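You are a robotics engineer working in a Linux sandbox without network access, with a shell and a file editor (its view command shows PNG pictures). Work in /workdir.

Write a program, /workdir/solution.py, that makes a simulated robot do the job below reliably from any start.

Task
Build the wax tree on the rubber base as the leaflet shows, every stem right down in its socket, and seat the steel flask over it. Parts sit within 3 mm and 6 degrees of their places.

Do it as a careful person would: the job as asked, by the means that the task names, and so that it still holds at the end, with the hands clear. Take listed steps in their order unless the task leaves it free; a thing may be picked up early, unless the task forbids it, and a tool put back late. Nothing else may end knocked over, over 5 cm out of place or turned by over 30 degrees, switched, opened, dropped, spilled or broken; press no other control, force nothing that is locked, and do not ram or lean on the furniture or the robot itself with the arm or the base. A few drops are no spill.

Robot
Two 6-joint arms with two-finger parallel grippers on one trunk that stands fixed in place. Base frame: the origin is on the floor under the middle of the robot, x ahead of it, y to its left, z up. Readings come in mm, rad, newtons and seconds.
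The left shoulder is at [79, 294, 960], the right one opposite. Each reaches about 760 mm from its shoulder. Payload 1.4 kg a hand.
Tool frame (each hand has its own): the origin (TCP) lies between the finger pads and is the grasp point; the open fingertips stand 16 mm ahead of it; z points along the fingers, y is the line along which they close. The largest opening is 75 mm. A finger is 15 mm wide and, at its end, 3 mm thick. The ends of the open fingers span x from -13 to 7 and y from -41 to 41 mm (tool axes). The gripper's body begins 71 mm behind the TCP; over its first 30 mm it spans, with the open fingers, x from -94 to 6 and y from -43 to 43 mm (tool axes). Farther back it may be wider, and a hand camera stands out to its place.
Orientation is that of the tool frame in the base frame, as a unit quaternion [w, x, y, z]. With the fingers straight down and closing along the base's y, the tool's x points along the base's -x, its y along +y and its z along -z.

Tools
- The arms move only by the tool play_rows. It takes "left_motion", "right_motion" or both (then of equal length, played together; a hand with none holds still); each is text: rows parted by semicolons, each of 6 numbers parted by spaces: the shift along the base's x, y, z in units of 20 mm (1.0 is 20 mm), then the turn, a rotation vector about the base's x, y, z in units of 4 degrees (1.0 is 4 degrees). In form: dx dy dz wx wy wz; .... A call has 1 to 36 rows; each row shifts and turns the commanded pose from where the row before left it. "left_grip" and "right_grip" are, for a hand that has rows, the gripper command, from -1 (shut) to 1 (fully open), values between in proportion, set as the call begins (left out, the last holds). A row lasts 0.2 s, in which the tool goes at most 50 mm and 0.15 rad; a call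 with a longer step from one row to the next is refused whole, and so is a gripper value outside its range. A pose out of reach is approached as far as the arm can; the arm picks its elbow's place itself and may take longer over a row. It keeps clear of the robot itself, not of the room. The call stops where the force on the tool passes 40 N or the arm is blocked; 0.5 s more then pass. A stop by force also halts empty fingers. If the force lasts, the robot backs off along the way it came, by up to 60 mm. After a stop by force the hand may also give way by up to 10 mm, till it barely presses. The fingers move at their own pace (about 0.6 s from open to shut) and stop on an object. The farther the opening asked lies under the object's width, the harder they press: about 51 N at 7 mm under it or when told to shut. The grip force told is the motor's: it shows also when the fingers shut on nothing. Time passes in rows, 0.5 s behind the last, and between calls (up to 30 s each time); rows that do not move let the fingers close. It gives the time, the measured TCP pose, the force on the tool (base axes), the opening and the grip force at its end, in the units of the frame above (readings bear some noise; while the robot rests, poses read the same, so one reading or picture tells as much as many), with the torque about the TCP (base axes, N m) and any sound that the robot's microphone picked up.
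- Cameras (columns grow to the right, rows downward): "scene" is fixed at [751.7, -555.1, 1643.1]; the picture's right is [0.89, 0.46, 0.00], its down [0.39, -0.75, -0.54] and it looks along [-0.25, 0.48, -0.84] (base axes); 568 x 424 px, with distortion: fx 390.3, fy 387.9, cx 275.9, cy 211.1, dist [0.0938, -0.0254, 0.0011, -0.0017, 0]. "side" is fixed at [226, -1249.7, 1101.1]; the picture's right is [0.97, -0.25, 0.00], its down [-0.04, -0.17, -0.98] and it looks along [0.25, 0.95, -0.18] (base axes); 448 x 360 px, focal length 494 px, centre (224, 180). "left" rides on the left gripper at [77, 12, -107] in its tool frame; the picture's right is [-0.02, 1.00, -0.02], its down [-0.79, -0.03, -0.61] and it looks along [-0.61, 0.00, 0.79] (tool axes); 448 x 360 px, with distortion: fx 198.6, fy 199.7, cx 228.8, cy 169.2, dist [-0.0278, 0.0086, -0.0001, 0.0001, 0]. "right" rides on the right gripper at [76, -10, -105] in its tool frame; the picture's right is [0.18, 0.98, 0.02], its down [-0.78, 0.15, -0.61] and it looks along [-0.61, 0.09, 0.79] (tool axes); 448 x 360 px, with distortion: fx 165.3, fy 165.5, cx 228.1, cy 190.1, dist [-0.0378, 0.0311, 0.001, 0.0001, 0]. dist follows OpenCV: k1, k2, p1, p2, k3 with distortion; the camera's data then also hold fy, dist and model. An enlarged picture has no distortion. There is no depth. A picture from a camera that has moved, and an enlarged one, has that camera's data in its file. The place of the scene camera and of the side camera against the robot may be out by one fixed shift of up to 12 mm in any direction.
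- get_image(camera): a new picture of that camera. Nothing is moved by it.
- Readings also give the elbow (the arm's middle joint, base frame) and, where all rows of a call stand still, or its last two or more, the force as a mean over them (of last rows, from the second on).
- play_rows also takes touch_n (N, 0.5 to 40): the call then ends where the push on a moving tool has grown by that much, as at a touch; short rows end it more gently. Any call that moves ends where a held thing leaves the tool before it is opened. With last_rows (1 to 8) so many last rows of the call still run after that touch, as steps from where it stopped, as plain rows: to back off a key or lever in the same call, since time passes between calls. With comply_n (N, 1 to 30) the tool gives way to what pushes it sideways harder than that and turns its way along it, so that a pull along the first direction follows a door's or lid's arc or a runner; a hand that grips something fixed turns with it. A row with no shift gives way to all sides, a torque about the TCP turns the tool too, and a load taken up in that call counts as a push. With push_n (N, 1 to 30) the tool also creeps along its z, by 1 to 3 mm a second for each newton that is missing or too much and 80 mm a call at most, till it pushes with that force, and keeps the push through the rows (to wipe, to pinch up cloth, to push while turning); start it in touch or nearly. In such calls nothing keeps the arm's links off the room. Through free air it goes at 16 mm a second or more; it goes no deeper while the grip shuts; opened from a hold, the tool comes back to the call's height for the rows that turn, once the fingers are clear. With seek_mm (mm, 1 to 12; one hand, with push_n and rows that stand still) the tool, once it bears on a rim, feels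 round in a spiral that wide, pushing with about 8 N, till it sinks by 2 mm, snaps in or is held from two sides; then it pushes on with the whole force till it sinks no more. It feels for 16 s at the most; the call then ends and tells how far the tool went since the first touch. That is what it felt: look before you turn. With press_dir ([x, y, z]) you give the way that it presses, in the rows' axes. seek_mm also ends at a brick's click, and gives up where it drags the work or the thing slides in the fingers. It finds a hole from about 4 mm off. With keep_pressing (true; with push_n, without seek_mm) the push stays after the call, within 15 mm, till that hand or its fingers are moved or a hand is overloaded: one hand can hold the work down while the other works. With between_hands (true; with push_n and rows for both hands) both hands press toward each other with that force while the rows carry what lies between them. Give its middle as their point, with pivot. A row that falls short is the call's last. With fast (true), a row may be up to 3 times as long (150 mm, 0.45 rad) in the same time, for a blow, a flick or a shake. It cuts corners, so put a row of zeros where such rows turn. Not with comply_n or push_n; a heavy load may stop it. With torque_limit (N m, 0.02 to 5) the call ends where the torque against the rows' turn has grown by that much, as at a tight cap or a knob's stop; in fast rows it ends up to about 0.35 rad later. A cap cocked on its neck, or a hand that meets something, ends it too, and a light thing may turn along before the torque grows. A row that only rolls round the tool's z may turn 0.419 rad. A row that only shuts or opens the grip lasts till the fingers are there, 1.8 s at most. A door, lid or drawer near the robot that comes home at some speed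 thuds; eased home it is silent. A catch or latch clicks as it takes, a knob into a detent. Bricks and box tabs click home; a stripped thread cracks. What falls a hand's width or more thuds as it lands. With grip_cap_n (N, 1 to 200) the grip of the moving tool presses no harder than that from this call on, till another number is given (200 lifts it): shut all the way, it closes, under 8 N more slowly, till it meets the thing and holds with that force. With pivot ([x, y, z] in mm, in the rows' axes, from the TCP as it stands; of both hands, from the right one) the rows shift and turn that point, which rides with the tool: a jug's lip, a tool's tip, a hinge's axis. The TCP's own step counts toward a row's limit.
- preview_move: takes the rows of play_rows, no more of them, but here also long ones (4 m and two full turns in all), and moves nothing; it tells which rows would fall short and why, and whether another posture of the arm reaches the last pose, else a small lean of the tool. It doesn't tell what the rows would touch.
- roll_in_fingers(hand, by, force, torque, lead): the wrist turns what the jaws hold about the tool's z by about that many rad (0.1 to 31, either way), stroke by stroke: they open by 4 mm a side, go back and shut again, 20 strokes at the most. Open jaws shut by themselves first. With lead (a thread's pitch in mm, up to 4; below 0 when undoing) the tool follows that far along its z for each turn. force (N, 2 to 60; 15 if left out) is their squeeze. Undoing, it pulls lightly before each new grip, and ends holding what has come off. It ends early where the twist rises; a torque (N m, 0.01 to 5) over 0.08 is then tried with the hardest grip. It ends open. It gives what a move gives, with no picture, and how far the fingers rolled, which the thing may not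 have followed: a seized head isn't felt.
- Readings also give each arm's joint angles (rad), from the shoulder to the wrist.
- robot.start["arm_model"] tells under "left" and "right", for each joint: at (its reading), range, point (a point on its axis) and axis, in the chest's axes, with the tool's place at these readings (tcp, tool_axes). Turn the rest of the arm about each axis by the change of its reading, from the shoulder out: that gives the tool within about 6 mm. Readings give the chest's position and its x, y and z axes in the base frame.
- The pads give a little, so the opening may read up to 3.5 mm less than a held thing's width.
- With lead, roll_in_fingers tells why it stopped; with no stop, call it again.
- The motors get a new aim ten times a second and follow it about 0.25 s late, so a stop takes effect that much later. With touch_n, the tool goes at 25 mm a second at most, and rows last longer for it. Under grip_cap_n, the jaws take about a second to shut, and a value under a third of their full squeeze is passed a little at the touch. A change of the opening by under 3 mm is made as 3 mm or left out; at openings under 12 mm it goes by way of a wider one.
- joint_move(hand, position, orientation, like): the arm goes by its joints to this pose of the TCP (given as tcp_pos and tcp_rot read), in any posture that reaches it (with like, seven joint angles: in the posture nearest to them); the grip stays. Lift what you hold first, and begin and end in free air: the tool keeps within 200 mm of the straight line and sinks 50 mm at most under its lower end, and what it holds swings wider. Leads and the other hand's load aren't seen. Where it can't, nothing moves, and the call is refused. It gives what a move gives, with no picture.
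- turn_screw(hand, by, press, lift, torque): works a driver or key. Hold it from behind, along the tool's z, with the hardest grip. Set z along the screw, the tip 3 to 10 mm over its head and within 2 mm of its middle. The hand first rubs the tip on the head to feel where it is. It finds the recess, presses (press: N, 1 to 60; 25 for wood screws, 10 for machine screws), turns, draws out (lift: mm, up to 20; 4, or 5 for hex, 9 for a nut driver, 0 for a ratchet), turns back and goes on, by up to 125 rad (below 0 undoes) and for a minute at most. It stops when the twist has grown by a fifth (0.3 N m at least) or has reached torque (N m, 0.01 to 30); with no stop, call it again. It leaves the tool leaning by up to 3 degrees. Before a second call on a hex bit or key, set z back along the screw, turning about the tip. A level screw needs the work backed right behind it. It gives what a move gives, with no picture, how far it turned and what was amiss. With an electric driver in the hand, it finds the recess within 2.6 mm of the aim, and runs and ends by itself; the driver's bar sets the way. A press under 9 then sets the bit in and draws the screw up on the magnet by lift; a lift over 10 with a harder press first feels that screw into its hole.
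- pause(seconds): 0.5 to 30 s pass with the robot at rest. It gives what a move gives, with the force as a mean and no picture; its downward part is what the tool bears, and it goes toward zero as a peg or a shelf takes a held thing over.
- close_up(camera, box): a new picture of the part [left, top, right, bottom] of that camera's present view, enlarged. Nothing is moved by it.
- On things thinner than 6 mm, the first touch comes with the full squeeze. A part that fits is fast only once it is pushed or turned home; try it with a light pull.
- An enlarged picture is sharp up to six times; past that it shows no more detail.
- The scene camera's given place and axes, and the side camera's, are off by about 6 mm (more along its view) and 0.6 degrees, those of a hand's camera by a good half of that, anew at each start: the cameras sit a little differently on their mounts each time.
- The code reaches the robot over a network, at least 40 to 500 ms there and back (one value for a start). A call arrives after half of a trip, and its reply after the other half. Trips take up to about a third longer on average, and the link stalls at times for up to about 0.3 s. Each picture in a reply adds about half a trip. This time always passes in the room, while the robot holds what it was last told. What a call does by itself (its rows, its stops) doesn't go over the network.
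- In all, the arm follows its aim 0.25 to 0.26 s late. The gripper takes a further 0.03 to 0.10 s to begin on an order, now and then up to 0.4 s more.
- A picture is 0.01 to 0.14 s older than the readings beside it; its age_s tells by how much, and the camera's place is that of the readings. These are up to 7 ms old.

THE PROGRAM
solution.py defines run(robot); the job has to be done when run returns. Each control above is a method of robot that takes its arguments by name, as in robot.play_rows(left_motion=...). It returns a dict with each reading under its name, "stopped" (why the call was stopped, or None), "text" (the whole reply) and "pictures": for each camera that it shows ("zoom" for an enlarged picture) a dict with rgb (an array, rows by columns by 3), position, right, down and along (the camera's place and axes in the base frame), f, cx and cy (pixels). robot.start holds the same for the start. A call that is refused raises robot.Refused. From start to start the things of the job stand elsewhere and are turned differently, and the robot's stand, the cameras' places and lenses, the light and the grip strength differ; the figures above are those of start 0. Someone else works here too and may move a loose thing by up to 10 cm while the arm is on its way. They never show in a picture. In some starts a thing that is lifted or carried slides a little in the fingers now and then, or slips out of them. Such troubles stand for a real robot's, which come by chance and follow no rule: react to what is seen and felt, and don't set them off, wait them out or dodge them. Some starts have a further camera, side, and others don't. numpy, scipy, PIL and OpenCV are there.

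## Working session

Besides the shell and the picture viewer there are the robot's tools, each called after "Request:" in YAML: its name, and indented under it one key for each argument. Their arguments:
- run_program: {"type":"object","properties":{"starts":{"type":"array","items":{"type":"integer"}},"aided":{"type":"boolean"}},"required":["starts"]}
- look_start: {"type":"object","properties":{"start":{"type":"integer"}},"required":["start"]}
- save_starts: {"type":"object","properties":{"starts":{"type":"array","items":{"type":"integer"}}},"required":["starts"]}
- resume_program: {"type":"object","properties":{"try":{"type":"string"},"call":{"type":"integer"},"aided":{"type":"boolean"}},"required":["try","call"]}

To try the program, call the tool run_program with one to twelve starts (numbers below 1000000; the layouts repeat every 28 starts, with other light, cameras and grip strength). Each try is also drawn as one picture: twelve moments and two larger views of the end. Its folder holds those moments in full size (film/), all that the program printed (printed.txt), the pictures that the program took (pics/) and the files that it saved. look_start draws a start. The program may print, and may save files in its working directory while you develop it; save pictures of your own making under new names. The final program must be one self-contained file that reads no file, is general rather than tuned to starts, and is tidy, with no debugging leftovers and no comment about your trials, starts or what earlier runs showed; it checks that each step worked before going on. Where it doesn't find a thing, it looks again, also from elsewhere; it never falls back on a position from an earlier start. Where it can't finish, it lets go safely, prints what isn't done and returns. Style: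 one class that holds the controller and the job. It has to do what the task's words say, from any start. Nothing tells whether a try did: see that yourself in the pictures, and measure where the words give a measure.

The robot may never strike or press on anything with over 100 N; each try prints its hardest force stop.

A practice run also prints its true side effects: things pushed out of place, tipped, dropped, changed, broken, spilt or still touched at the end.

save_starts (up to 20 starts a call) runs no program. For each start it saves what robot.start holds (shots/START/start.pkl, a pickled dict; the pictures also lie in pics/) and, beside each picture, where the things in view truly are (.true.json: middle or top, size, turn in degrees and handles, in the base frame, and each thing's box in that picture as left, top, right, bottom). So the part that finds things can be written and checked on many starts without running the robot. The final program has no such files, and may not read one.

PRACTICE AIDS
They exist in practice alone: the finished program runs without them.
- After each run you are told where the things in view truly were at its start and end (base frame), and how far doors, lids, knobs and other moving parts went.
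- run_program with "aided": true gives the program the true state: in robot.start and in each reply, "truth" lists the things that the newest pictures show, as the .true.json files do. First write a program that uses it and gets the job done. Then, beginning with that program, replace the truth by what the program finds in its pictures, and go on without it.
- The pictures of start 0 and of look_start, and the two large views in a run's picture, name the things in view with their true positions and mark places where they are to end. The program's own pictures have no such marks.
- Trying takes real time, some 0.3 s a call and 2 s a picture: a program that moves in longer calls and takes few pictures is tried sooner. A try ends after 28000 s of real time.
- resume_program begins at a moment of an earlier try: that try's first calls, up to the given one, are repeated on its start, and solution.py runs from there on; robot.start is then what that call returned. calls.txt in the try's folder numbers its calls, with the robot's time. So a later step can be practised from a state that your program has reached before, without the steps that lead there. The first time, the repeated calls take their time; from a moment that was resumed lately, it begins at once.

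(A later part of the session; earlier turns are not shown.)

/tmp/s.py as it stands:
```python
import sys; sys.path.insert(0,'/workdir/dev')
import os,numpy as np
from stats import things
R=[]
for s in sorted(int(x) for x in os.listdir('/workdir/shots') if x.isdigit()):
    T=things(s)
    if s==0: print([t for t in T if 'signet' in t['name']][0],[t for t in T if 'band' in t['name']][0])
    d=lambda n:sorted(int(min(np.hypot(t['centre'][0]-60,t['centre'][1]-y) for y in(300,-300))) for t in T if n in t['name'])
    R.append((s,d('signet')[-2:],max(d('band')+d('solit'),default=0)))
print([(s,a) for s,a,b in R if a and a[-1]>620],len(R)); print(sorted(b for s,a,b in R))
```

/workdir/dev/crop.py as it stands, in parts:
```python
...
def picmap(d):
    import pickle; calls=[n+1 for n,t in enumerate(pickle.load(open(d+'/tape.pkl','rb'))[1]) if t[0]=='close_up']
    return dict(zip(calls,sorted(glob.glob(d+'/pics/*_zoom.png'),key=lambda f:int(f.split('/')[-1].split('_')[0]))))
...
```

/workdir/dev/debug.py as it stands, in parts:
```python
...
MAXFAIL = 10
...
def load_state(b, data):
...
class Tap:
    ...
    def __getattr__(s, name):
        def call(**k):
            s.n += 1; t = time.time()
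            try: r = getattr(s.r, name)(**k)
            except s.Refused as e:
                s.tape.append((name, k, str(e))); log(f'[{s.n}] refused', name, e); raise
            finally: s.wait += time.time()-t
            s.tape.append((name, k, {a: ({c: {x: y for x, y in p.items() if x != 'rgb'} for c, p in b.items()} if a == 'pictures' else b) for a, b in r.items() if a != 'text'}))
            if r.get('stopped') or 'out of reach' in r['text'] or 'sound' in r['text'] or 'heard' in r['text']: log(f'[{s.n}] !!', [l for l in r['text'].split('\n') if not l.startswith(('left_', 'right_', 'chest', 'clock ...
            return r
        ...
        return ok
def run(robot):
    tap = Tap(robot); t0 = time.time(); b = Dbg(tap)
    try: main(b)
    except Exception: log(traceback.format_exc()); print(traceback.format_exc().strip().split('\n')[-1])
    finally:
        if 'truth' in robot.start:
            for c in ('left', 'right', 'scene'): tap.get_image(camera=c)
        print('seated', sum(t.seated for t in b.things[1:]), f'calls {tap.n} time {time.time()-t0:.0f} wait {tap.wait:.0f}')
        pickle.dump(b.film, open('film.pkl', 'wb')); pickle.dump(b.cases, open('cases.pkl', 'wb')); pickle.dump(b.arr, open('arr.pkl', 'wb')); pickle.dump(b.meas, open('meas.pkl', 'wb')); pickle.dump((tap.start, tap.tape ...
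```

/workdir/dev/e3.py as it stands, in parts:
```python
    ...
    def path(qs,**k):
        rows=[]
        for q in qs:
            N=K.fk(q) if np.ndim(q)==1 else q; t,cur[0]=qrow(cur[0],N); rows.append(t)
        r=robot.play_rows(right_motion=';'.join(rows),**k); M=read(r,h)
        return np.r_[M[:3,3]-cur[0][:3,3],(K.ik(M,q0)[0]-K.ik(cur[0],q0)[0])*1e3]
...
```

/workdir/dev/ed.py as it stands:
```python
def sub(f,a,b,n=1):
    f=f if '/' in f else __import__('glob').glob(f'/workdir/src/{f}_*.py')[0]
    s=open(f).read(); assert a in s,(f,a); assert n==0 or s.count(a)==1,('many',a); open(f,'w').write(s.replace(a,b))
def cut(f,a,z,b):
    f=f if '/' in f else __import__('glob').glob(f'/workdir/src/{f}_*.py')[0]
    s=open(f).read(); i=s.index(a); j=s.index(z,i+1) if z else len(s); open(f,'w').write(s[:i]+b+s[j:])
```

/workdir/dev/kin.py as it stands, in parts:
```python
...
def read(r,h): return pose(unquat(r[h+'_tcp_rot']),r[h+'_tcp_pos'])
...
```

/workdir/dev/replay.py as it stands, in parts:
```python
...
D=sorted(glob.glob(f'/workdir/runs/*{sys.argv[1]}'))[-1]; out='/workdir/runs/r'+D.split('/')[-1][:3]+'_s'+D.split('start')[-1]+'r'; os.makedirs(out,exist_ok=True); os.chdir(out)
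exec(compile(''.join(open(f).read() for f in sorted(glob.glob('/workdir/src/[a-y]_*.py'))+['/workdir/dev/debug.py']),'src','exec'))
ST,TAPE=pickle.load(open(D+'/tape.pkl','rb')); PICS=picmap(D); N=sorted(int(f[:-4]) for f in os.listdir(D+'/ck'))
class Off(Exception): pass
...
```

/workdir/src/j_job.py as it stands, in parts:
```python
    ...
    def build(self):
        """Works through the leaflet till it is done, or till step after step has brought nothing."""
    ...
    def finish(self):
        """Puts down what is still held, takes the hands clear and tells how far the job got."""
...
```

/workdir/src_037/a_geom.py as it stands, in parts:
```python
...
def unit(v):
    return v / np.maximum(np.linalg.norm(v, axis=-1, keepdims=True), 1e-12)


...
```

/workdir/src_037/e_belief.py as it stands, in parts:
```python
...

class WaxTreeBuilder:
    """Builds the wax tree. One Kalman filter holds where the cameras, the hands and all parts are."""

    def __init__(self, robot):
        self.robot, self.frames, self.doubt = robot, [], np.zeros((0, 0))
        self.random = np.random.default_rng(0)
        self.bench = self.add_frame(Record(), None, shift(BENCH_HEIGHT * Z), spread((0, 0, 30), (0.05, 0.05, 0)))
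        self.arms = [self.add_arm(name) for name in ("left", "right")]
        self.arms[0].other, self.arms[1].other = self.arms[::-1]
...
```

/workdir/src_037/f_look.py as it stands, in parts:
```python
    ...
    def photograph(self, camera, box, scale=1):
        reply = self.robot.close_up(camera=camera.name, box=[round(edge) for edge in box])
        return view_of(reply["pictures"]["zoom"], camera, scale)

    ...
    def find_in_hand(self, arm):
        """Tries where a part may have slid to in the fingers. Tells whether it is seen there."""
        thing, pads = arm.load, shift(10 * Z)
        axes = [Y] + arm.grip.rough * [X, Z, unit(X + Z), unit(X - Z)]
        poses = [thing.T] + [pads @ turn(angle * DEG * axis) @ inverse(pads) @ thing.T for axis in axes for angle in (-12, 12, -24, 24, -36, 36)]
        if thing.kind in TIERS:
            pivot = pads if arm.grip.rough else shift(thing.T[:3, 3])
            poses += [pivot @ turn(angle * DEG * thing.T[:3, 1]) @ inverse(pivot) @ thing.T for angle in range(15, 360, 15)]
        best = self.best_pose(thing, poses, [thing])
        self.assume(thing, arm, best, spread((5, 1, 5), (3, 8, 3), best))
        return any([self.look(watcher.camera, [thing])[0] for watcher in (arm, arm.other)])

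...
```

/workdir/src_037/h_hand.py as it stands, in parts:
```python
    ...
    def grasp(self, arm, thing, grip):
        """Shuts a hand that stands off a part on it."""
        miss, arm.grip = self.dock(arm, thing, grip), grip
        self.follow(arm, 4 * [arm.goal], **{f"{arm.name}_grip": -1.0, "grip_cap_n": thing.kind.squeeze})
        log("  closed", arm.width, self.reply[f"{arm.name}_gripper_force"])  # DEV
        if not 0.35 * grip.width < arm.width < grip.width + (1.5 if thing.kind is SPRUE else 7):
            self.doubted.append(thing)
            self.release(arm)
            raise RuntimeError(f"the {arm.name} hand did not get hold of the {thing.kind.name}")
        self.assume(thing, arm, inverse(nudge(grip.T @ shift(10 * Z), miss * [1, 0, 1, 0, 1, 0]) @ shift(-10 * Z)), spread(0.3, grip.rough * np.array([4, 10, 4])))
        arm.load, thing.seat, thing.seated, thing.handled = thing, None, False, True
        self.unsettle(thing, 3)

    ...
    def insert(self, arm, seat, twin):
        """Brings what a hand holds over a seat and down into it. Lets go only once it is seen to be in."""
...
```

```bash
cd /workdir && export OMP_NUM_THREADS=1 OPENBLAS_NUM_THREADS=1 && cat > /tmp/e.py <<'E'
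exec(open('/workdir/dev/ed.py').read())
sub('f',"axes = [Y] + arm.grip.rough * [X, Z, unit(X + Z), unit(X - Z)]","axes = [Y, X, Z, unit(X + Z), unit(X - Z)] if arm.grip.rough else [Y]")
E
python3 /tmp/e.py; cat > dev/fuzz.py <<'E'
# fuzz.py BATCH seed seconds: dev build on a kinematic stub with random sightings/stops; reports crashes and lines never run
import sys,os,glob,pickle,cv2,re,numpy as np,collections
sys.path.insert(0,'/workdir/dev'); from crop import picmap
os.makedirs(f'/tmp/fz{sys.argv[2]}',exist_ok=True); os.chdir(f'/tmp/fz{sys.argv[2]}')
SRC=''.join(open(f).read() for f in sorted(glob.glob('/workdir/src/[a-y]_*.py'))+['/workdir/dev/debug.py']); open('s.py','w').write(SRC); exec(compile(SRC,'s.py','exec'))
R=np.random.default_rng(int(sys.argv[2])); MAXFAIL=99; HIT=set(); M=sys.monitoring; M.use_tool_id(1,'c'); M.register_callback(1,M.events.LINE,lambda c,l:(HIT.add(l) if c.co_filename=='s.py' else 0,M.DISABLE)[1]); M.set_events(1,M.events.LINE)
class Done(Exception): pass
class Refused(Exception): pass
class Stub:
    Refused=Refused; n=0
    def reply(s,stop=None):
        s.n+=1; r={'stopped':stop}
        for a in b.arms: r|={f'{a.name}_tcp_pos':a.sent[:3,3],f'{a.name}_tcp_rot':np.roll(Rotation.from_matrix(a.sent[:3,:3]).as_quat(),1),f'{a.name}_gripper_width':a.width,f'{a.name}_gripper_force':0,f'{a.name}_ft_force':R.normal(0,2,3),f'{a.name}_joint angles':0}
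        return r
    def play_rows(s,**k):
        for a in b.arms:
            g=k.get(a.name+'_grip')
            if g is not None: a.width=(g+1)*37.5 if 'grip_cap_n' not in k else a.grip.width*(R.random()>P)
        return s.reply('force' if R.random()<P/6 else None)
    def pause(s,**k): return s.reply()
    joint_move=pause
    def close_up(s,**k):
        s.n+=1; n=R.choice(list(PICS)); return {'pictures':{'zoom':TAPE[n-1][2]['pictures']['zoom']|{'rgb':cv2.imread(PICS[n])[...,::-1].copy()}}}
class F(Dbg):
    def track(s,v,t): t.proof=0; return True if R.random()>P else super().track(v,t)
    def read_hole(s,c): return R.random()>P or super().read_hole(c)
    def checkpoint(s):
        s.steps_left-=1
        if s.steps_left<0: raise Done
t0=time.time(); errs=collections.Counter(); n=0
while time.time()-t0<float(sys.argv[3]):
    D=R.choice(glob.glob(f'/workdir/runs/{sys.argv[1]}_start*')); ST,TAPE=pickle.load(open(D+'/tape.pkl','rb')); PICS={k:v for k,v in picmap(D).items() if TAPE[k-1][0]=='close_up'}; Stub.start=ST
    b=F(Stub()); ck=R.choice(os.listdir(D+'/ck')); load_state(b,open(f'{D}/ck/{ck}','rb').read()); b.steps_left=5; P=R.choice([.03,.2,.6]); n+=1
    try:
        try: b.build()
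        except Done: pass
        with contextlib.redirect_stdout(None): b.finish()
    except Exception: errs[''.join(traceback.format_exc().splitlines(True)[-4:])]+=1
print(n,'episodes'); [print(c,e) for e,c in errs.items()]
L=SRC.split('\n'); a,z=[next(i for i,l in enumerate(L) if l.startswith(s)) for s in ('class WaxTree','def run(')]
pickle.dump({i+1:L[i].strip()[:70] for i in range(a,z) if i+1 not in HIT and re.match(r' {8,}(self\.|return|raise|[a-z_., ]+ [+]?= |if |for )',L[i])},open(f'/tmp/miss{sys.argv[2]}.pkl','wb'))
E
cat > fz.sh <<'E'
#!/bin/sh
export OMP_NUM_THREADS=1 OPENBLAS_NUM_THREADS=1; S=$(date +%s | cut -c7-)
python3 dev/fuzz.py $1 ${S}1 ${2:-200} & python3 dev/fuzz.py $1 ${S}2 ${2:-200}; wait
[ -n "$3" ] && python3 -c "
import pickle; a,b=[pickle.load(open(f'/tmp/miss$S{i}.pkl','rb')) for i in (1,2)]; print(*[a[k][:45] for k in a if k in b],sep=' | ')"
true
E
chmod +x fz.sh; ./fz.sh 037 400 v
```

```text
8 episodes
10 episodes
self.doubt[thing.slot] = adjoint(inverse(T))  | self.doubt[:, thing.slot] = self.doubt[:, thi | noise += spread(0, (8, 0, 8)) | view = self.zoom_on(camera, self.surface(self | if not view or not self.track(view, self.base | return False | radius, angle = np.meshgrid((5.4, 5.8, 6.2, 6 | ring = np.dstack([radius * np.cos(angle), rad | shade = cv2.remap(view.image.mean(2), pixels( | wave = np.mean((shade - shade.mean()) * np.ex | if abs(wave) < 0.3: | return False | self.relabel(self.base, turn(np.angle(wave) / | self.loosen(self.base, spread(0, (0, 0, 2))) | return self.track(view, self.base) | raise RuntimeError(f"the {arm.name} arm does  | waves = np.sin(np.pi * share) ** 0.5 * np.arr | self.follow(arm, [joints(arm, nudge(about, np | raise RuntimeError(f"the {arm.name} arm finds | raise RuntimeError(f"no clear way for the {ar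 | raise RuntimeError(f"no clear way for the {ar | if up @ miss > 7: | raise RuntimeError(f"the {arm.name} hand does | stem = apply(self.world(arm.load), arm.load.k | self.take_post(arm.other, stem[0], [X, Y], 17 | arm.load.proof = 0 | self.look(arm.other.camera, [arm.load]) | return arm.load.proof < 1 | self.slide(arm, start, 2) | self.lose(thing) | self.release(arm) | raise RuntimeError(f"the {thing.kind.name} st | thing.refits += 1 | raise RuntimeError(f"the {kind.name} sits bad | height = max(height - 28, seat.depth + 2) | self.wiggle(arm, self.world(thing), 1.5 + 0.7 | for arm in self.arms: | costs = self.vary(self.grip_costs(arm, T @ th | prod = cheapest(thing.kind, PRODS, costs) | return min(ways, key=lambda way: way[0]) | thing, fitting, best = arm.load, [self.seat_c | for spot, yaw in itertools.product(self.free_ | place = self.bench_seat(thing.kind, spot, yaw | costs = self.fitting_costs(arm, place, held=T | if costs.min() < np.inf: | cost = costs.min() + self.ways_to_fit(thing,  | best = min(best, (cost, place, thing.kind.twi | if best[0] < np.inf: | self.set_down(arm, *best[1:]) | self.put_aside(arm) | self.lose(thing) | self.lose(thing) | spots = [spot for spot in self.free_spots(thi | if spots: | return self.fetch([self.bench_seat(thing.kind | way = self.way_to_swivel(thing) | self.relay(arm, seat) | self.unsettle(neighbour, 5) | self.put_aside(carrier)
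```

```bash
cd /workdir; ls; wc -l src/*; cat mk.sh fz.sh tr.sh lg.sh
```

```text
__pycache__
data
dev
fz.sh
lg.sh
mk.sh
pics
rs.sh
runs
shots
solution.py
src
src_030
src_035
src_037
start0
tr.sh
v
   152 src/a_geom.py
   177 src/b_kinds.py
   266 src/c_vision.py
   301 src/d_arm.py
   170 src/e_belief.py
   313 src/f_look.py
   153 src/g_move.py
   308 src/h_hand.py
   180 src/i_plan.py
   269 src/j_job.py
  2289 total
#!/bin/sh
cat src/[a-y]_*.py dev/debug.py dev/$1.py > solution.py && python3 -m py_compile solution.py
#!/bin/sh
export OMP_NUM_THREADS=1 OPENBLAS_NUM_THREADS=1; S=$(date +%s | cut -c7-)
python3 dev/fuzz.py $1 ${S}1 ${2:-200} & python3 dev/fuzz.py $1 ${S}2 ${2:-200}; wait
[ -n "$3" ] && python3 -c "
import pickle; a,b=[pickle.load(open(f'/tmp/miss$S{i}.pkl','rb')) for i in (1,2)]; print(*[a[k][:45] for k in a if k in b],sep=' | ')"
true
#!/bin/sh
for d in runs/$1_start*; do echo "== ${d#runs/}"; grep -v "^    " $d/log.txt | grep "TROUBLE\|MISTAKE\|INSPECT\|ASIDE\|DRAW\|Error\|missing \['\|unsure \['" | sed 's/  */ /g; s/TROUBLE //; s/the //g' | cut -c1-${2:-90} | tr '\n' ';'; echo; done
#!/bin/sh
# lg.sh RUN [from to] : log without measurement lines (or with, in a call range)
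d=$(ls -d runs/*$1 | tail -1)
if [ -z "$2" ]; then grep -v '^    ' $d/log.txt; else awk -v a=$2 -v b=$3 'match($0,/\[[0-9]+\]/){n=substr($0,RSTART+1,RLENGTH-2)+0} n>=a&&n<=b' $d/log.txt; fi | sed 's/  */ /g; s/\[ /[/g; s/\.\([] ]\)/\1/g' | cut -c1-170
```

```bash
cd /workdir; cat src/j_job.py
```

```text
    # ------------------------------------------------------------ finding the parts

    def go_home(self, arm):
        if np.any(arm.goal != arm.home) and not self.is_laden(arm):
            if self.route(arm, arm.home, self.body(arm.other)) is None:
                self.arrive(arm, [tool_at(arm, arm.home)], self.bench.T[:3, 3] + HANDY_PLACE, [], Z)
            self.travel(arm, arm.home)

    def stand_back(self):
        for arm in self.arms * 2:
            with contextlib.suppress(RuntimeError):
                self.go_home(arm)

    def tour(self, thorough):
        """Searches the bench with the hands' cameras from several places; unless thorough, only till all parts are found."""
        for (aside, slant), (arm, side) in itertools.product(((300, 0.3), (50, 0.8)), zip(self.arms, (1, -1))):
            if not arm.load and (thorough or len(self.known()) < len(self.things)):
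                ahead = np.mean([HANDY_PLACE] + [self.middle(thing) for thing in self.known()], axis=0)[0]
                with contextlib.suppress(RuntimeError):
                    self.take_post(arm, self.bench.T[:3, 3] + [ahead, side * aside, 0], unit(np.array([-0.25, side * slant, 1])), 330)
                    self.scan(arm.camera)
                    self.go_home(arm)

    def survey(self):
        """Gets to know the arms, the parts and the free room on the bench."""
        self.scan(self.fixed_cameras[0])
        for arm in self.arms:
            if not arm.friction.any():
                self.look_at_fingers(arm.camera, arm)
                self.scan(arm.camera)
                self.set_opening(arm, 20)
                self.look_at_fingers(arm.camera, arm)
                self.measure_friction(arm)
        self.scan(self.fixed_cameras[0])
        self.tour(True)
        self.surveyed = True
        log("missing", [thing.kind.name for thing in self.things if not thing.found], "unsure", [thing.kind.name for thing in self.known() if not thing.sure])  # DEV

    def search(self, kind):
        """Looks for a missing part from where the hands are, then with all cameras and from other places."""
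        log("SEARCH", kind.name)  # DEV
        for arm in self.arms:
            if self.missing(kind):
                self.scan(arm.camera)
        if self.missing(kind):
            self.stand_back()
        for camera in self.fixed_cameras + [arm.camera for arm in self.arms]:
            if self.missing(kind):
                self.scan(camera)
        if self.missing(kind):
            self.tour(False)
        for thing in self.missing(kind):
            thing.handled, self.mistakes = True, []

    def arms_for(self, thing):
        """The arms in the order in which they suit a close look at a part."""
        return sorted(itertools.filterfalse(self.is_laden, self.arms), key=lambda arm: (bool(arm.load), np.linalg.norm(arm.foot - self.middle(thing))))

    def inspect(self, thing):
        """Takes a close look at a part and at the room round it."""
        arm = self.arms_for(thing)[0]
        self.go_home(arm.other)
        self.take_post(arm, self.middle(thing), unit(Z + self.random.normal(0, 0.4, 3)), 230 + 130 * (self.failures % 2))
        thing.checked = True
        log("INSPECT", thing.kind.name)  # DEV
        if not self.look(arm.camera, [thing])[0]:
            self.lose(thing)
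        self.scan(arm.camera)

    def find_base(self):
        """Finds where the base is and how it is turned."""
        if not self.base.found:
            self.search(BASE)
        for arm in self.arms_for(self.base) * self.base.found:
            tree = self.carried_by(self.base)
            self.go_home(arm.other)
            self.take_post(arm, self.middle(self.base), unit(Z - 0.6 * X * bool(tree)), 230 if tree else 190)
            if tree:
                self.check_turn(self.base)
            if self.look(arm.camera, [self.base] + tree)[0] if tree else self.read_hole(arm.camera):
                self.base.checked = True
                return
        self.lose(self.base)
        raise RuntimeError("the base is not to be seen")

    def check_tree(self, things):
        """Looks at parts of the tree from several sides, and notes whether they still sit well.

        One that does not show where nothing hides it is missing.
        """
        sightings, misses = np.zeros((2, len(things)))
        self.unsettle(self.base, 2)
        for arm in [arm for arm in self.arms * 4 if not arm.load][:4]:
            due = list(itertools.compress(things, sightings < 2))
            if due:
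                focus = np.mean([self.middle(thing) for thing in due], axis=0)
                self.take_post(arm, focus, unit(Z + self.random.normal(0, 0.5, 3)), 170, None,
                               [nearest_few(self.surface(thing), self.middle(thing) + 30 * Z) for thing in due], self.scenery_round(focus))
                seen = self.look(arm.camera, [*{thing.parent: 0 for thing in things}, *things])[-len(things):]
                sightings += seen
                misses += ~seen & [self.shown(arm.camera, thing) > 0.6 for thing in things]
        for thing, seen, missed in zip(things, sightings, misses):
            thing.checked = True
            log("  tree", thing.kind.name, seen, missed, (self.misfit(thing, thing.seat).all * [1, 1, 1, 57, 57, 57]).round(1))  # DEV
            if seen:
                thing.seated = self.sits_well(thing, 2 * thing.seated) or bool(self.carried_by(thing))
            elif (missed > 1 or not thing.seated) and not self.carried_by(thing):
                self.lose(thing)

    # ------------------------------------------------------------ the job

    def occupant(self, seat):
        return next((thing for thing in self.things if thing.seat is seat and thing.seated), None)

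    def steps(self):
        """The leaflet's steps, each as the seats that it fills."""
        yield [sprue_seat(self.base)]
        sprue = self.occupant(sprue_seat(self.base))
        for tier, kind in enumerate(TIERS):
            yield [hub_seat(sprue, tier)]
            yield ring_seats(self.occupant(hub_seat(sprue, tier)), kind)
        yield [flask_seat(self.base)]

    def open_seats(self):
        """What is left of the first step that is not done."""
        return next(filter(None, ([seat for seat in seats if not self.occupant(seat)] for seats in self.steps())), [])

    def choose_site(self):
        """A place for the base where the hands get at all sides of the tree, or None if they do where it is."""
        spots = np.unique(self.free_spots(self.base, 4) + self.free_spots(self.base, 4, self.small_parts()), axis=0)
        sites = [self.bench_seat(BASE, spot, yaw * DEG) for spot in spots for yaw in range(0, 90, 15)]
        costs = [self.site_cost(make_seat(BASE, self.bench, self.base.T, 0)) - 5] + [self.site_cost(site) for site in sites]
        log("site", self.base.T[:2, 3].round(), round(costs[0] + 5), round(min(costs[1:], default=0)), sites and sites[np.argmin(costs[1:])].T[:2, 3])  # DEV
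        return ([None] + sites)[np.argmin(costs)]

    def move_base(self, site):
        """Picks up the base, or first a part that lies where the base is to go."""
        for thing in self.small_parts(site):
            spots = [spot for spot in self.free_spots(thing, 30) if np.linalg.norm(spot - site.T[:3, 3]) > 115][:4]
            if spots:
                return self.fetch([self.bench_seat(thing.kind, spot, yaw) for spot in spots for yaw in thing.kind.rests[0].yaws[::3]], [thing])
        self.fetch([site])

    def fetch(self, seats, things=None):
        """Picks up a part for one of some seats, the hardest seat first."""
        kind = seats[0].kind
        things = things or [thing for thing in self.known() if thing.kind is kind and not thing.seated]
        things = [thing for thing in things if thing.seat in seats] or things
        if not things:
            self.search(kind)
            raise RuntimeError(f"a {kind.name} was missing")
        fitting = [self.seat_costs(seat) for seat in seats]
        ways = [self.ways_to_fit(thing, self.world(thing), self.lift_for(thing), fitting) for thing in things]
        costs = np.minimum([[way[0] for way in row] for row in ways], 1000)
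        log("costs", costs.min(1).round(), costs.min(0).round())  # DEV
        i, j = min(zip(*linear_sum_assignment(costs)), key=lambda pair: costs[pair] - 2 * min(50, *map(np.min, fitting[pair[1]].values())))
        thing, (cost, arm, grip) = things[i], ways[i][j]
        if cost < np.inf:
            thing.bound_for = seats[j]
            return self.pick(arm, thing, grip)
        way = (np.inf,)
        if thing.checked and self.is_in_rack(thing):
            way = self.way_to_swivel(thing)
        elif thing.checked and kind in TIERS and abs(self.world(thing)[2, 1]) > 0.9:
            way = self.way_to_draw(thing)
        if way[0] < np.inf:
            self.draw(thing, *way[1:])
        else:
            self.inspect(thing)
        raise RuntimeError(f"no hand could take the {kind.name}")

    def deliver(self, arm):
        """Takes what a hand holds a step nearer to its seat: into it, into the other hand or to a better place."""
        kind, seat = arm.load.kind, arm.load.bound_for
        fitting, direct = self.seat_costs(seat), self.vary(self.fitting_costs(arm, seat, held=True))
        passing = self.way_to_pass(arm, fitting) if kind in TIERS and direct.min() > PASSING_COST + min(fitting[arm.other].min(), 20) + 4 else (np.inf,)
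        log("  direct", direct.min().round(1), "passing", round(passing[0], 1))  # DEV
        if min(direct.min(), passing[0]) > RELAY_COST + 10:
            self.relay(arm, seat)
        elif passing[0] < direct.min():
            self.hand_over(arm, *passing[1:])
        elif seat.parent is self.bench:
            self.set_down(arm, seat, kind.twins[direct.argmin()])
        else:
            self.insert(arm, seat, kind.twins[direct.argmin()])

    def recover(self):
        """After a step has failed: gets the hands clear, and finds out what has become of the parts in question."""
        known = self.known()
        for arm in self.arms:
            if arm.way_out is not None:
                arm.trim = arm.free_trim
                self.back_out(arm)
        for arm in self.arms:
            if arm.load and not self.find_in_hand(arm):
                if arm.width < 0.35 * arm.grip.width:
                    self.lose(arm.load)
                else:
                    self.put_aside(arm)
        while self.doubted:
            thing = self.doubted[-1]
            if thing.found and thing.parent is self.bench:
                self.lose(thing)
                for neighbour in filter(self.is_in_rack, self.known() if self.is_in_rack(thing) else ()):
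                    self.unsettle(neighbour, 5)
            elif thing.found and thing.parent in self.things:
                self.find_base()
                self.check_tree([thing])
            self.doubted.pop()
        for kind in {thing.kind for thing in known if not thing.found}:
            self.search(kind)
        if self.failures % 3 == 0:
            self.stand_back()

    def next_step(self):
        carrier, seats = next((arm for arm in self.arms if arm.load), None), self.open_seats()
        unchecked = [thing for thing in self.things if thing.kind in TIERS and thing.seated and not thing.checked]
        if not self.surveyed:
            self.survey()
        elif not self.base.checked:
            self.find_base()
        elif carrier and (carrier.load.bound_for.parent is self.bench or carrier.load.bound_for in seats):
            self.deliver(carrier)
        elif carrier:
            self.put_aside(carrier)
        elif unchecked and seats[0].kind not in TIERS:
            self.find_base()
            self.check_tree(unchecked)
        elif self.base.seated or self.carried_by(self.base) or not (site := self.choose_site()):
            self.fetch(seats)
        else:
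            self.move_base(site)

    def build(self):
        """Works through the leaflet till it is done, or till step after step has brought nothing."""
        most = idle = 0
        while self.open_seats() and idle < 30:
            self.checkpoint()  # DEV
            try:
                if self.troubled:
                    self.recover()
                self.troubled = False
                self.next_step()
            except (RuntimeError, self.robot.Refused) as trouble:
                log(f"TROUBLE [{self.robot.n}]", trouble)  # DEV
                self.troubled, self.failures = str(trouble), self.failures + 1
            done = sum(thing.seated for thing in self.things)
            idle, self.failures = (0, 0) if done > most else (idle + 1, self.failures)
            most = max(most, done)

    def finish(self):
        """Puts down what is still held, takes the hands clear and tells how far the job got."""
        for arm in self.arms * 3:
            with contextlib.suppress(RuntimeError, self.robot.Refused):
                self.back_out(arm)
                if arm.load:
                    self.put_aside(arm)
                self.go_home(arm)
        left = [thing.kind.name for thing in self.things[1:] if not thing.seated]
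        print(f"Not done ({self.troubled or 'no headway'}). Not in place: {', '.join(left)}." if left else "The tree is built and the flask is seated.")


def run(robot):
    builder = WaxTreeBuilder(robot)
    try:
        builder.build()
    finally:
        builder.finish()
```

```bash
cd /workdir; cat src/h_hand.py
```

```text
    # ------------------------------------------------------------ taking and letting go

    def travel(self, arm, q):
        path = self.route(arm, q, self.body(arm.other))
        if path is None:
            raise RuntimeError(f"no clear way for the {arm.name} arm")
        arm.free_trim = arm.trim
        self.follow(arm, path)

    def arrive(self, arm, poses, focus, watched, across):
        """Takes a hand to the first of the poses that it will work in, and posts the other hand to watch.

        watched lists parts and where they will be.
        """
        postures = joints(arm, np.array(poses))
        path = self.route(arm, postures[0])
        if path is None:
            raise RuntimeError(f"no clear way for the {arm.name} arm")
        scenery = self.scenery_round(focus) + self.arm_scenery(arm, postures[-1], 2.5) + [prop(thing.kind.shape, T) for thing, T in watched if thing is arm.load]
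        groups = [nearest_few(apply(T, thing.kind.studs), focus) for thing, T in watched]
        distance = max([190] + [3.2 * thing.kind.shape.radius for thing, _ in watched])
        self.take_post(arm.other, focus, across, distance, bulk(arm, np.vstack([path[::3], postures]), 0, arm.width), groups, scenery)
        self.travel(arm, postures[0])

    def observe(self, arm, thing, marks=(), strict=False):
        """Looks at a part with both hands' cameras, and at the parts that mark its seat.

        One of those has to show, and so has the part, unless it goes out of sight on its way
        into the seat. If strict, it has to show to the working hand unless something hides it.
        """
        before, sightings, proof = self.belief(), [], 0
        for camera in (arm.camera, arm.other.camera):
            thing.proof = 0
            sightings.append(self.look(camera, [*marks, thing]))
            proof += thing.proof
        seen = np.any(sightings, axis=0)
        if strict and not sightings[0][-1] and self.shown(arm.camera, thing) > 0.7:
            seen[-1] = False
        entering = marks and arm.load and self.misfit(thing, thing.bound_for).height < thing.bound_for.depth
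        hidden = entering and not seen[-1] and all(self.shown(watcher.camera, thing) < 0.5 for watcher in self.arms)
        lacking = [thing] * (proof < 0 or not (seen[-1] or hidden)) + list(marks[-1:]) * (not seen[:-1].any())
        if lacking:
            self.return_to(before)
            self.doubted += lacking
            raise RuntimeError(f"the {lacking[0].kind.name} is not where it was")

    def make_up(self, arm, share):
        """Aims from now on so as to make up for a share of what the joints have missed."""
        arm.trim = np.clip(arm.trim + share * (arm.goal - arm.q), -arm.errors[0] - 0.13, -arm.errors[0] + 0.13)

    def come_again(self, arm, T, run_up):
        """Backs off and comes to T anew, so that the joints stop as they did the last time."""
        q = joints(arm, T)
        self.follow(arm, [*straight_path(arm, tool_at(arm, arm.goal), tool_at(arm, q + run_up), 4), *np.linspace(q + run_up, q, 8)])
        self.note_arrival(arm, q + run_up)  # DEV

    def back_out(self, arm):
        """Leaves a tight place by the way that was noted for it."""
        way, arm.way_out = arm.way_out, None
        if way is not None:
            self.slide(arm, shift(way) @ tool_at(arm, arm.goal), 3 + np.linalg.norm(way) / 40)

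    def dock(self, arm, thing, grip):
        """Brings open fingers round a part. Gives how far they are off the grip, between the pads."""
        def off_by(height, strict=False):
            self.unsettle(thing, 0.5)
            self.observe(arm, thing, strict=strict)
            miss = difference(shift(height * Z) @ self.world(thing) @ grip.T @ shift(10 * Z), arm.T @ shift(10 * Z))
            log(f"  dock [{self.robot.n}]", height, miss[:3].round(1), (miss[3:] / DEG).round(), "F", arm.force.round())  # DEV
            return miss

        tolerance = np.r_[np.array([1.3, 1.8, 1.3]) * max(thing.kind.catch, 1 if grip.width else 1.6), np.full(3, 0.1 if grip.rough else 0.06)]
        self.snags.append(self.world(arm.camera)[:3, 3])
        if np.any(np.abs(off_by(0, self.failures < 4) + STANDOFF * np.eye(6)[2]) > [20, 20, 20, 0.35, 0.35, 0.35]) or not self.has_room(arm, thing, grip):
            raise RuntimeError(f"the {thing.kind.name} lies otherwise than it seemed")
        hover, back = grip.hover, Z if grip.hover else -arm.T[:3, 2]
        run_up, unloaded = run_up_for(arm, self.world(thing) @ grip.T, 12 * back), arm.force
        arm.way_out = STANDOFF * back
        self.make_up(arm, 1)
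        trim, up = arm.trim, np.r_[arm.T[2, :3], 0, 0, 0]
        for attempt in range(10):
            self.come_again(arm, shift(hover * Z) @ self.world(thing) @ grip.T, run_up)
            miss, push = off_by(hover), (arm.force - unloaded) @ back
            if np.all(np.abs(miss - up * np.clip(up @ miss, -hover / 4, hover / 4)) < tolerance * (1 + 0.12 * attempt + (push > 6))):
                if hover:
                    self.slide(arm, shift(-(hover + grip.press + up @ miss) * Z) @ tool_at(arm, arm.goal), 2)
                    miss = off_by(0)
                if not hover or np.all(np.abs(miss - up * np.clip(up @ miss, -grip.press, 0)) < tolerance * [2, 1.6, 2 + grip.press, 2, 2, 2]):
                    self.snags.pop()
                    return miss
                if up @ miss > 7:
                    break
            elif push > 8 or np.linalg.norm(arm.motion[:3, :6] @ (arm.trim - trim)) > 18:
                break
            else:
                self.make_up(arm, 0.7)
        raise RuntimeError(f"the {arm.name} hand does not get round the {thing.kind.name}")

    def grasp(self, arm, thing, grip):
        """Shuts a hand that stands off a part on it."""
        miss, arm.grip = self.dock(arm, thing, grip), grip
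        self.follow(arm, 4 * [arm.goal], **{f"{arm.name}_grip": -1.0, "grip_cap_n": thing.kind.squeeze})
        log("  closed", arm.width, self.reply[f"{arm.name}_gripper_force"])  # DEV
        if not 0.35 * grip.width < arm.width < grip.width + (1.5 if thing.kind is SPRUE else 7):
            self.doubted.append(thing)
            self.release(arm)
            raise RuntimeError(f"the {arm.name} hand did not get hold of the {thing.kind.name}")
        self.assume(thing, arm, inverse(nudge(grip.T @ shift(10 * Z), miss * [1, 0, 1, 0, 1, 0]) @ shift(-10 * Z)), spread(0.3, grip.rough * np.array([4, 10, 4])))
        arm.load, thing.seat, thing.seated, thing.handled = thing, None, False, True
        self.unsettle(thing, 3)

    def approach(self, arm, thing, grip, lift):
        """Brings a hand to where it stands off a part, and the other hand to watch."""
        T = self.world(thing) @ grip.T
        log("PICK" if grip.width else "DRAW", thing.kind.name, self.middle(thing).round(), arm.name, round(grip.width, 1), inverse(grip.T)[:3, 2:].T.ravel().round(1), "pitch", round(np.arcsin(min(-T[2, 2], 1)) / DEG), *[lift.round()] * (not grip.width))  # DEV
        self.set_opening(arm, grip.width + grip.opening)
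        sight = T[:3, :3] @ unit(arm.mount[:3, 3])
        self.arrive(arm, [T @ shift(-STANDOFF * Z), shift(lift) @ T, T], apply(T, 10 * Z), [(thing, self.world(thing))], skew(sight))
        if thing.parent is self.bench and thing.kind not in (BASE, FLASK):
            self.check_turn(thing)

    def draw(self, thing, arm, hook, pull):
        """Moves a ring with the fingertips, and looks where it has got to."""
        self.approach(arm, thing, hook, pull)
        thing.handled |= not thing.rest.holder
        self.dock(arm, thing, hook)
        self.slide(arm, shift(pull) @ tool_at(arm, arm.goal), 3)
        log("  drawn", (arm.T[:3, 3] - tool_at(arm, arm.goal)[:3, 3]).round(1), arm.force.round())  # DEV
        self.back_out(arm)
        self.lose(thing)
        self.search(thing.kind)

    def is_stuck(self, arm):
        """Whether the rack has come up with a ring: then the hand feels its weight, and the stem does not show."""
        if self.robot.pause(seconds=1)[f"{arm.name}_ft_force"][2] > -1.8:
            return False
        stem = apply(self.world(arm.load), arm.load.kind.tip + np.outer((1, 4, 7), Z))
        self.take_post(arm.other, stem[0], [X, Y], 170, None, 2 * [stem], self.scenery_round(stem[0]) + self.arm_scenery(arm, arm.q, 2.5))
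        arm.load.proof = 0
        self.look(arm.other.camera, [arm.load])
        log("STUCK?", arm.load.proof)  # DEV
        return arm.load.proof < 1

    def pick(self, arm, thing, grip):
        lift, in_rack = self.lift_for(thing), self.is_in_rack(thing)
        self.approach(arm, thing, grip, lift)
        self.grasp(arm, thing, grip)
        start, arm.way_out = tool_at(arm, arm.goal), lift
        self.back_out(arm)
        if in_rack and self.is_stuck(arm):
            self.slide(arm, start, 2)
            self.lose(thing)
            self.release(arm)
            raise RuntimeError(f"the {thing.kind.name} stuck in the rack")
        if self.is_laden(arm):
            self.make_up(arm, 0.8)
            self.follow(arm, 3 * [arm.goal])
        self.observe(arm, thing)
        self.make_up(arm, 0.8)
        log("  in hand", (difference(grip.T, inverse(thing.T)) * [1, 1, 1, 57, 57, 57]).round(1))  # DEV

    def hand_over(self, giver, offer, grip):
        taker, thing = giver.other, giver.load
        log("PASS", *self.note, grip.width, inverse(grip.T)[:3, 2:].T.ravel().round(1))  # DEV
        self.set_opening(taker, grip.width + grip.opening)
        self.arrive(giver, [tool_at(giver, offer)], apply(tool_at(giver, offer), 10 * Z), [], Z)
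        self.observe(giver, thing)
        self.travel(taker, joints(taker, self.world(thing) @ grip.T @ shift(-STANDOFF * Z)))
        self.grasp(taker, thing, grip)
        taker.way_out = None
        self.release(giver)
        self.observe(taker, thing)
        log("  in hand", (difference(grip.T, inverse(thing.T)) * [1, 1, 1, 57, 57, 57]).round(1))  # DEV

    def release(self, arm):
        """Opens a hand and draws it back."""
        self.relax(arm)
        self.follow(arm, [arm.goal])
        arm.load, arm.way_out = None, -STANDOFF * arm.T[:3, 2]
        self.set_opening(arm, arm.width + min(arm.grip.opening, OPEN_TO_LEAVE))
        self.back_out(arm)

    def set_down(self, arm, seat, twin):
        """Lays what a hand holds on the bench."""
        thing, T = arm.load, self.bench.T @ seat.T @ twin
        log("SET", thing.kind.name, T[:3, 3], arm.name)  # DEV
        self.arrive(arm, [shift(height * Z) @ T @ inverse(thing.T) for height in (25, 0)], T[:3, 3], [(thing, T)], Z)
        self.observe(arm, thing)
        for camera in (arm.camera, arm.other.camera):
            self.get_bearings(camera, 2)
        self.make_up(arm, 1)
        arm.way_out = 30 * Z
        self.slide(arm, shift(-3 * Z) @ T @ inverse(thing.T), 2.5)
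        self.assume(thing, self.bench, seat.T, thing.kind.rests[0].doubt / 9)
        thing.rest, thing.seat, thing.seated = thing.kind.rests[0], seat, thing is self.base
        self.release(arm)
        self.observe(arm, thing)

    def put_aside(self, arm):
        """Lets what a hand holds go just over a free place of the bench, however it may come to lie."""
        thing, body = arm.load, self.body(arm)
        low = min(self.surface(thing)[:, 2].min(), hand_studs(body)[..., 2].min() - 3) - self.bench.T[2, 3]
        middle = self.middle(thing) * [1, 1, 0]
        poses = np.array([shift(spot + (2 - low) * Z) @ turn(yaw * Z) @ shift(-middle) @ arm.T
                          for spot in self.free_spots(thing, 8) for yaw in np.arange(0, 360, 15) * DEG])
        costs = self.grip_costs(arm, poses, arm.width, 0, 25 * Z, OPEN_TO_LEAVE, self.obstacles())
        log("ASIDE", thing.kind.name, costs.min())  # DEV
        if costs.min() == np.inf:
            self.go_home(arm)
            raise RuntimeError(f"no place to put the {thing.kind.name}")
        T = poses[self.vary(costs).argmin()]
        self.arrive(arm, [shift(25 * Z) @ T, T], T[:3, 3], [], Z)
        self.slide(arm, T, 3)
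        self.lose(thing)
        self.release(arm)

    # ------------------------------------------------------------ fitting

    def misfit(self, thing, seat):
        """How far a part's tip is beside and above its place in a seat, and by how much the part leans and is twisted."""
        tip = shift(thing.kind.tip)
        miss = min((difference(self.world(seat.parent) @ seat.T @ twin @ tip, self.world(thing) @ tip) for twin in thing.kind.twins),
                   key=lambda miss: abs(miss[5]))
        return Record(aside=np.hypot(*miss[:2]), height=miss[2], lean=np.hypot(*miss[3:5]), twist=abs(miss[5]),
                      all=miss,  # DEV
                      )

    def sits_well(self, thing, grace=0):
        """Whether a part is right down in its seat and not twisted by more than a few degrees."""
        miss = self.misfit(thing, thing.seat)
        return miss.aside < 2.8 and miss.height < 2.5 and (thing.kind is FLASK or miss.twist < (3 + max(thing.refits, grace)) * DEG)

    def check_fit(self, arm, thing, seat, touched):
        hubs = [hub for hub in self.things if hub.kind is HUB and hub.seated]
        self.unsettle(thing, touched)
        self.unsettle(seat.parent, touched)
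        self.observe(arm, thing, (hubs or [self.base]) * (thing.kind is HUB) + [seat.parent])
        self.note_fit(arm, thing, seat)  # DEV
        return self.misfit(thing, seat)

    def insert(self, arm, seat, twin):
        """Brings what a hand holds over a seat and down into it. Lets go only once it is seen to be in."""
        thing, kind = arm.load, arm.load.kind
        log("INSERT", kind.name, arm.name, (self.world(seat.parent) @ seat.T)[:3, 2])  # DEV

        def tool(height):
            return self.world(seat.parent) @ seat.T @ twin @ shift(height * Z) @ inverse(thing.T)

        mouth = tool(seat.depth) @ thing.T
        focus, axis = apply(mouth, kind.tip), mouth[:3, 2]
        across = unit(np.cross(axis, (tool(seat.depth) @ arm.mount)[:3, 3] - focus))
        watched = [(thing, tool(height) @ thing.T) for height in {seat.depth, seat.clear}] + [(seat.parent, self.world(seat.parent))]
        self.arrive(arm, [tool(seat.clear + 22), tool(0), tool(seat.depth)], focus, watched, across)
        self.check_fit(arm, thing, seat, 0.5)
        self.make_up(arm, 1)
        if not self.line_up(arm, seat, tool):
            self.base.checked = False
            raise RuntimeError(f"the {kind.name} does not go in")
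        self.attach(thing, seat.parent)
        thing.seat, thing.checked = seat, False
        self.release(arm)
        self.check_fit(arm, thing, seat, 2)
        thing.seated = self.sits_well(thing)
        if not thing.seated:
            thing.refits += 1
            raise RuntimeError(f"the {kind.name} sits badly")

    def line_up(self, arm, seat, tool):
        """Comes to a seat's mouth again and again till the part is right over it, then pushes it home. Tells whether it went in."""
        thing, axis = arm.load, self.world(seat)[:3, 2]
        height, run_up, held_off = seat.clear + 2, run_up_for(arm, tool(seat.depth), 12 * axis), 0
        for attempt in range(18):
            arm.way_out = (seat.clear + 22 - height) * axis
            self.come_again(arm, tool(height), run_up)
            miss = self.check_fit(arm, thing, seat, 0.2)
            held_off = (held_off + 1) * (miss.height > height + 4)
            if held_off > 2:
                break
            if height > seat.depth + 2 and miss.aside < 4:
                height = max(height - 28, seat.depth + 2)
            elif miss.aside < thing.kind.catch * (0.8 + 0.03 * attempt) and miss.lean < 3 * DEG and not held_off:
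                if self.push_home(arm, seat, tool):
                    return True
                continue
            self.make_up(arm, 0.6)
        return False

    def push_home(self, arm, seat, tool):
        """Pushes a part that hovers over its seat down, circling where it catches. Draws it out again if that fails or the seat gives way."""
        thing, place = arm.load, self.world(seat)
        axis, miss, stuck, stalls = place[:3, 2], self.misfit(thing, seat), False, 0
        aim = seat.depth - 5.5
        T = shift((aim - miss.height) * axis) @ tool_at(arm, arm.goal)
        while stalls < 3 and max(miss.aside, gap(place, self.world(seat))[0] - 1) < 1.5 + thing.kind.catch:
            arm.way_out = (seat.clear + 22 - aim) * axis
            self.slide(arm, T, 1.8 if aim > seat.depth - 12 else 3)
            if stuck:
                self.wiggle(arm, self.world(thing), 1.5 + 0.7 * stalls, (1 if thing.kind in TIERS else 4 + 1.5 * stalls) * DEG)
            before, miss = miss, self.check_fit(arm, thing, seat, 1 + stuck)
            if aim < 0 and miss.height < 1.5 + 0.4 * stalls:
                return True
            stuck = miss.height > max(aim + 2.5, 1.5)
            stalls += stuck and miss.height > before.height - 1.5
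            aim = max(miss.height - (3.5 + stalls if stuck else 5 if miss.height > seat.depth - 4.5 else 20), -2 - stalls)
            T = tool(aim)
        self.slide(arm, shift((seat.depth + 5 - aim) * axis) @ T, 3)
        return False
```

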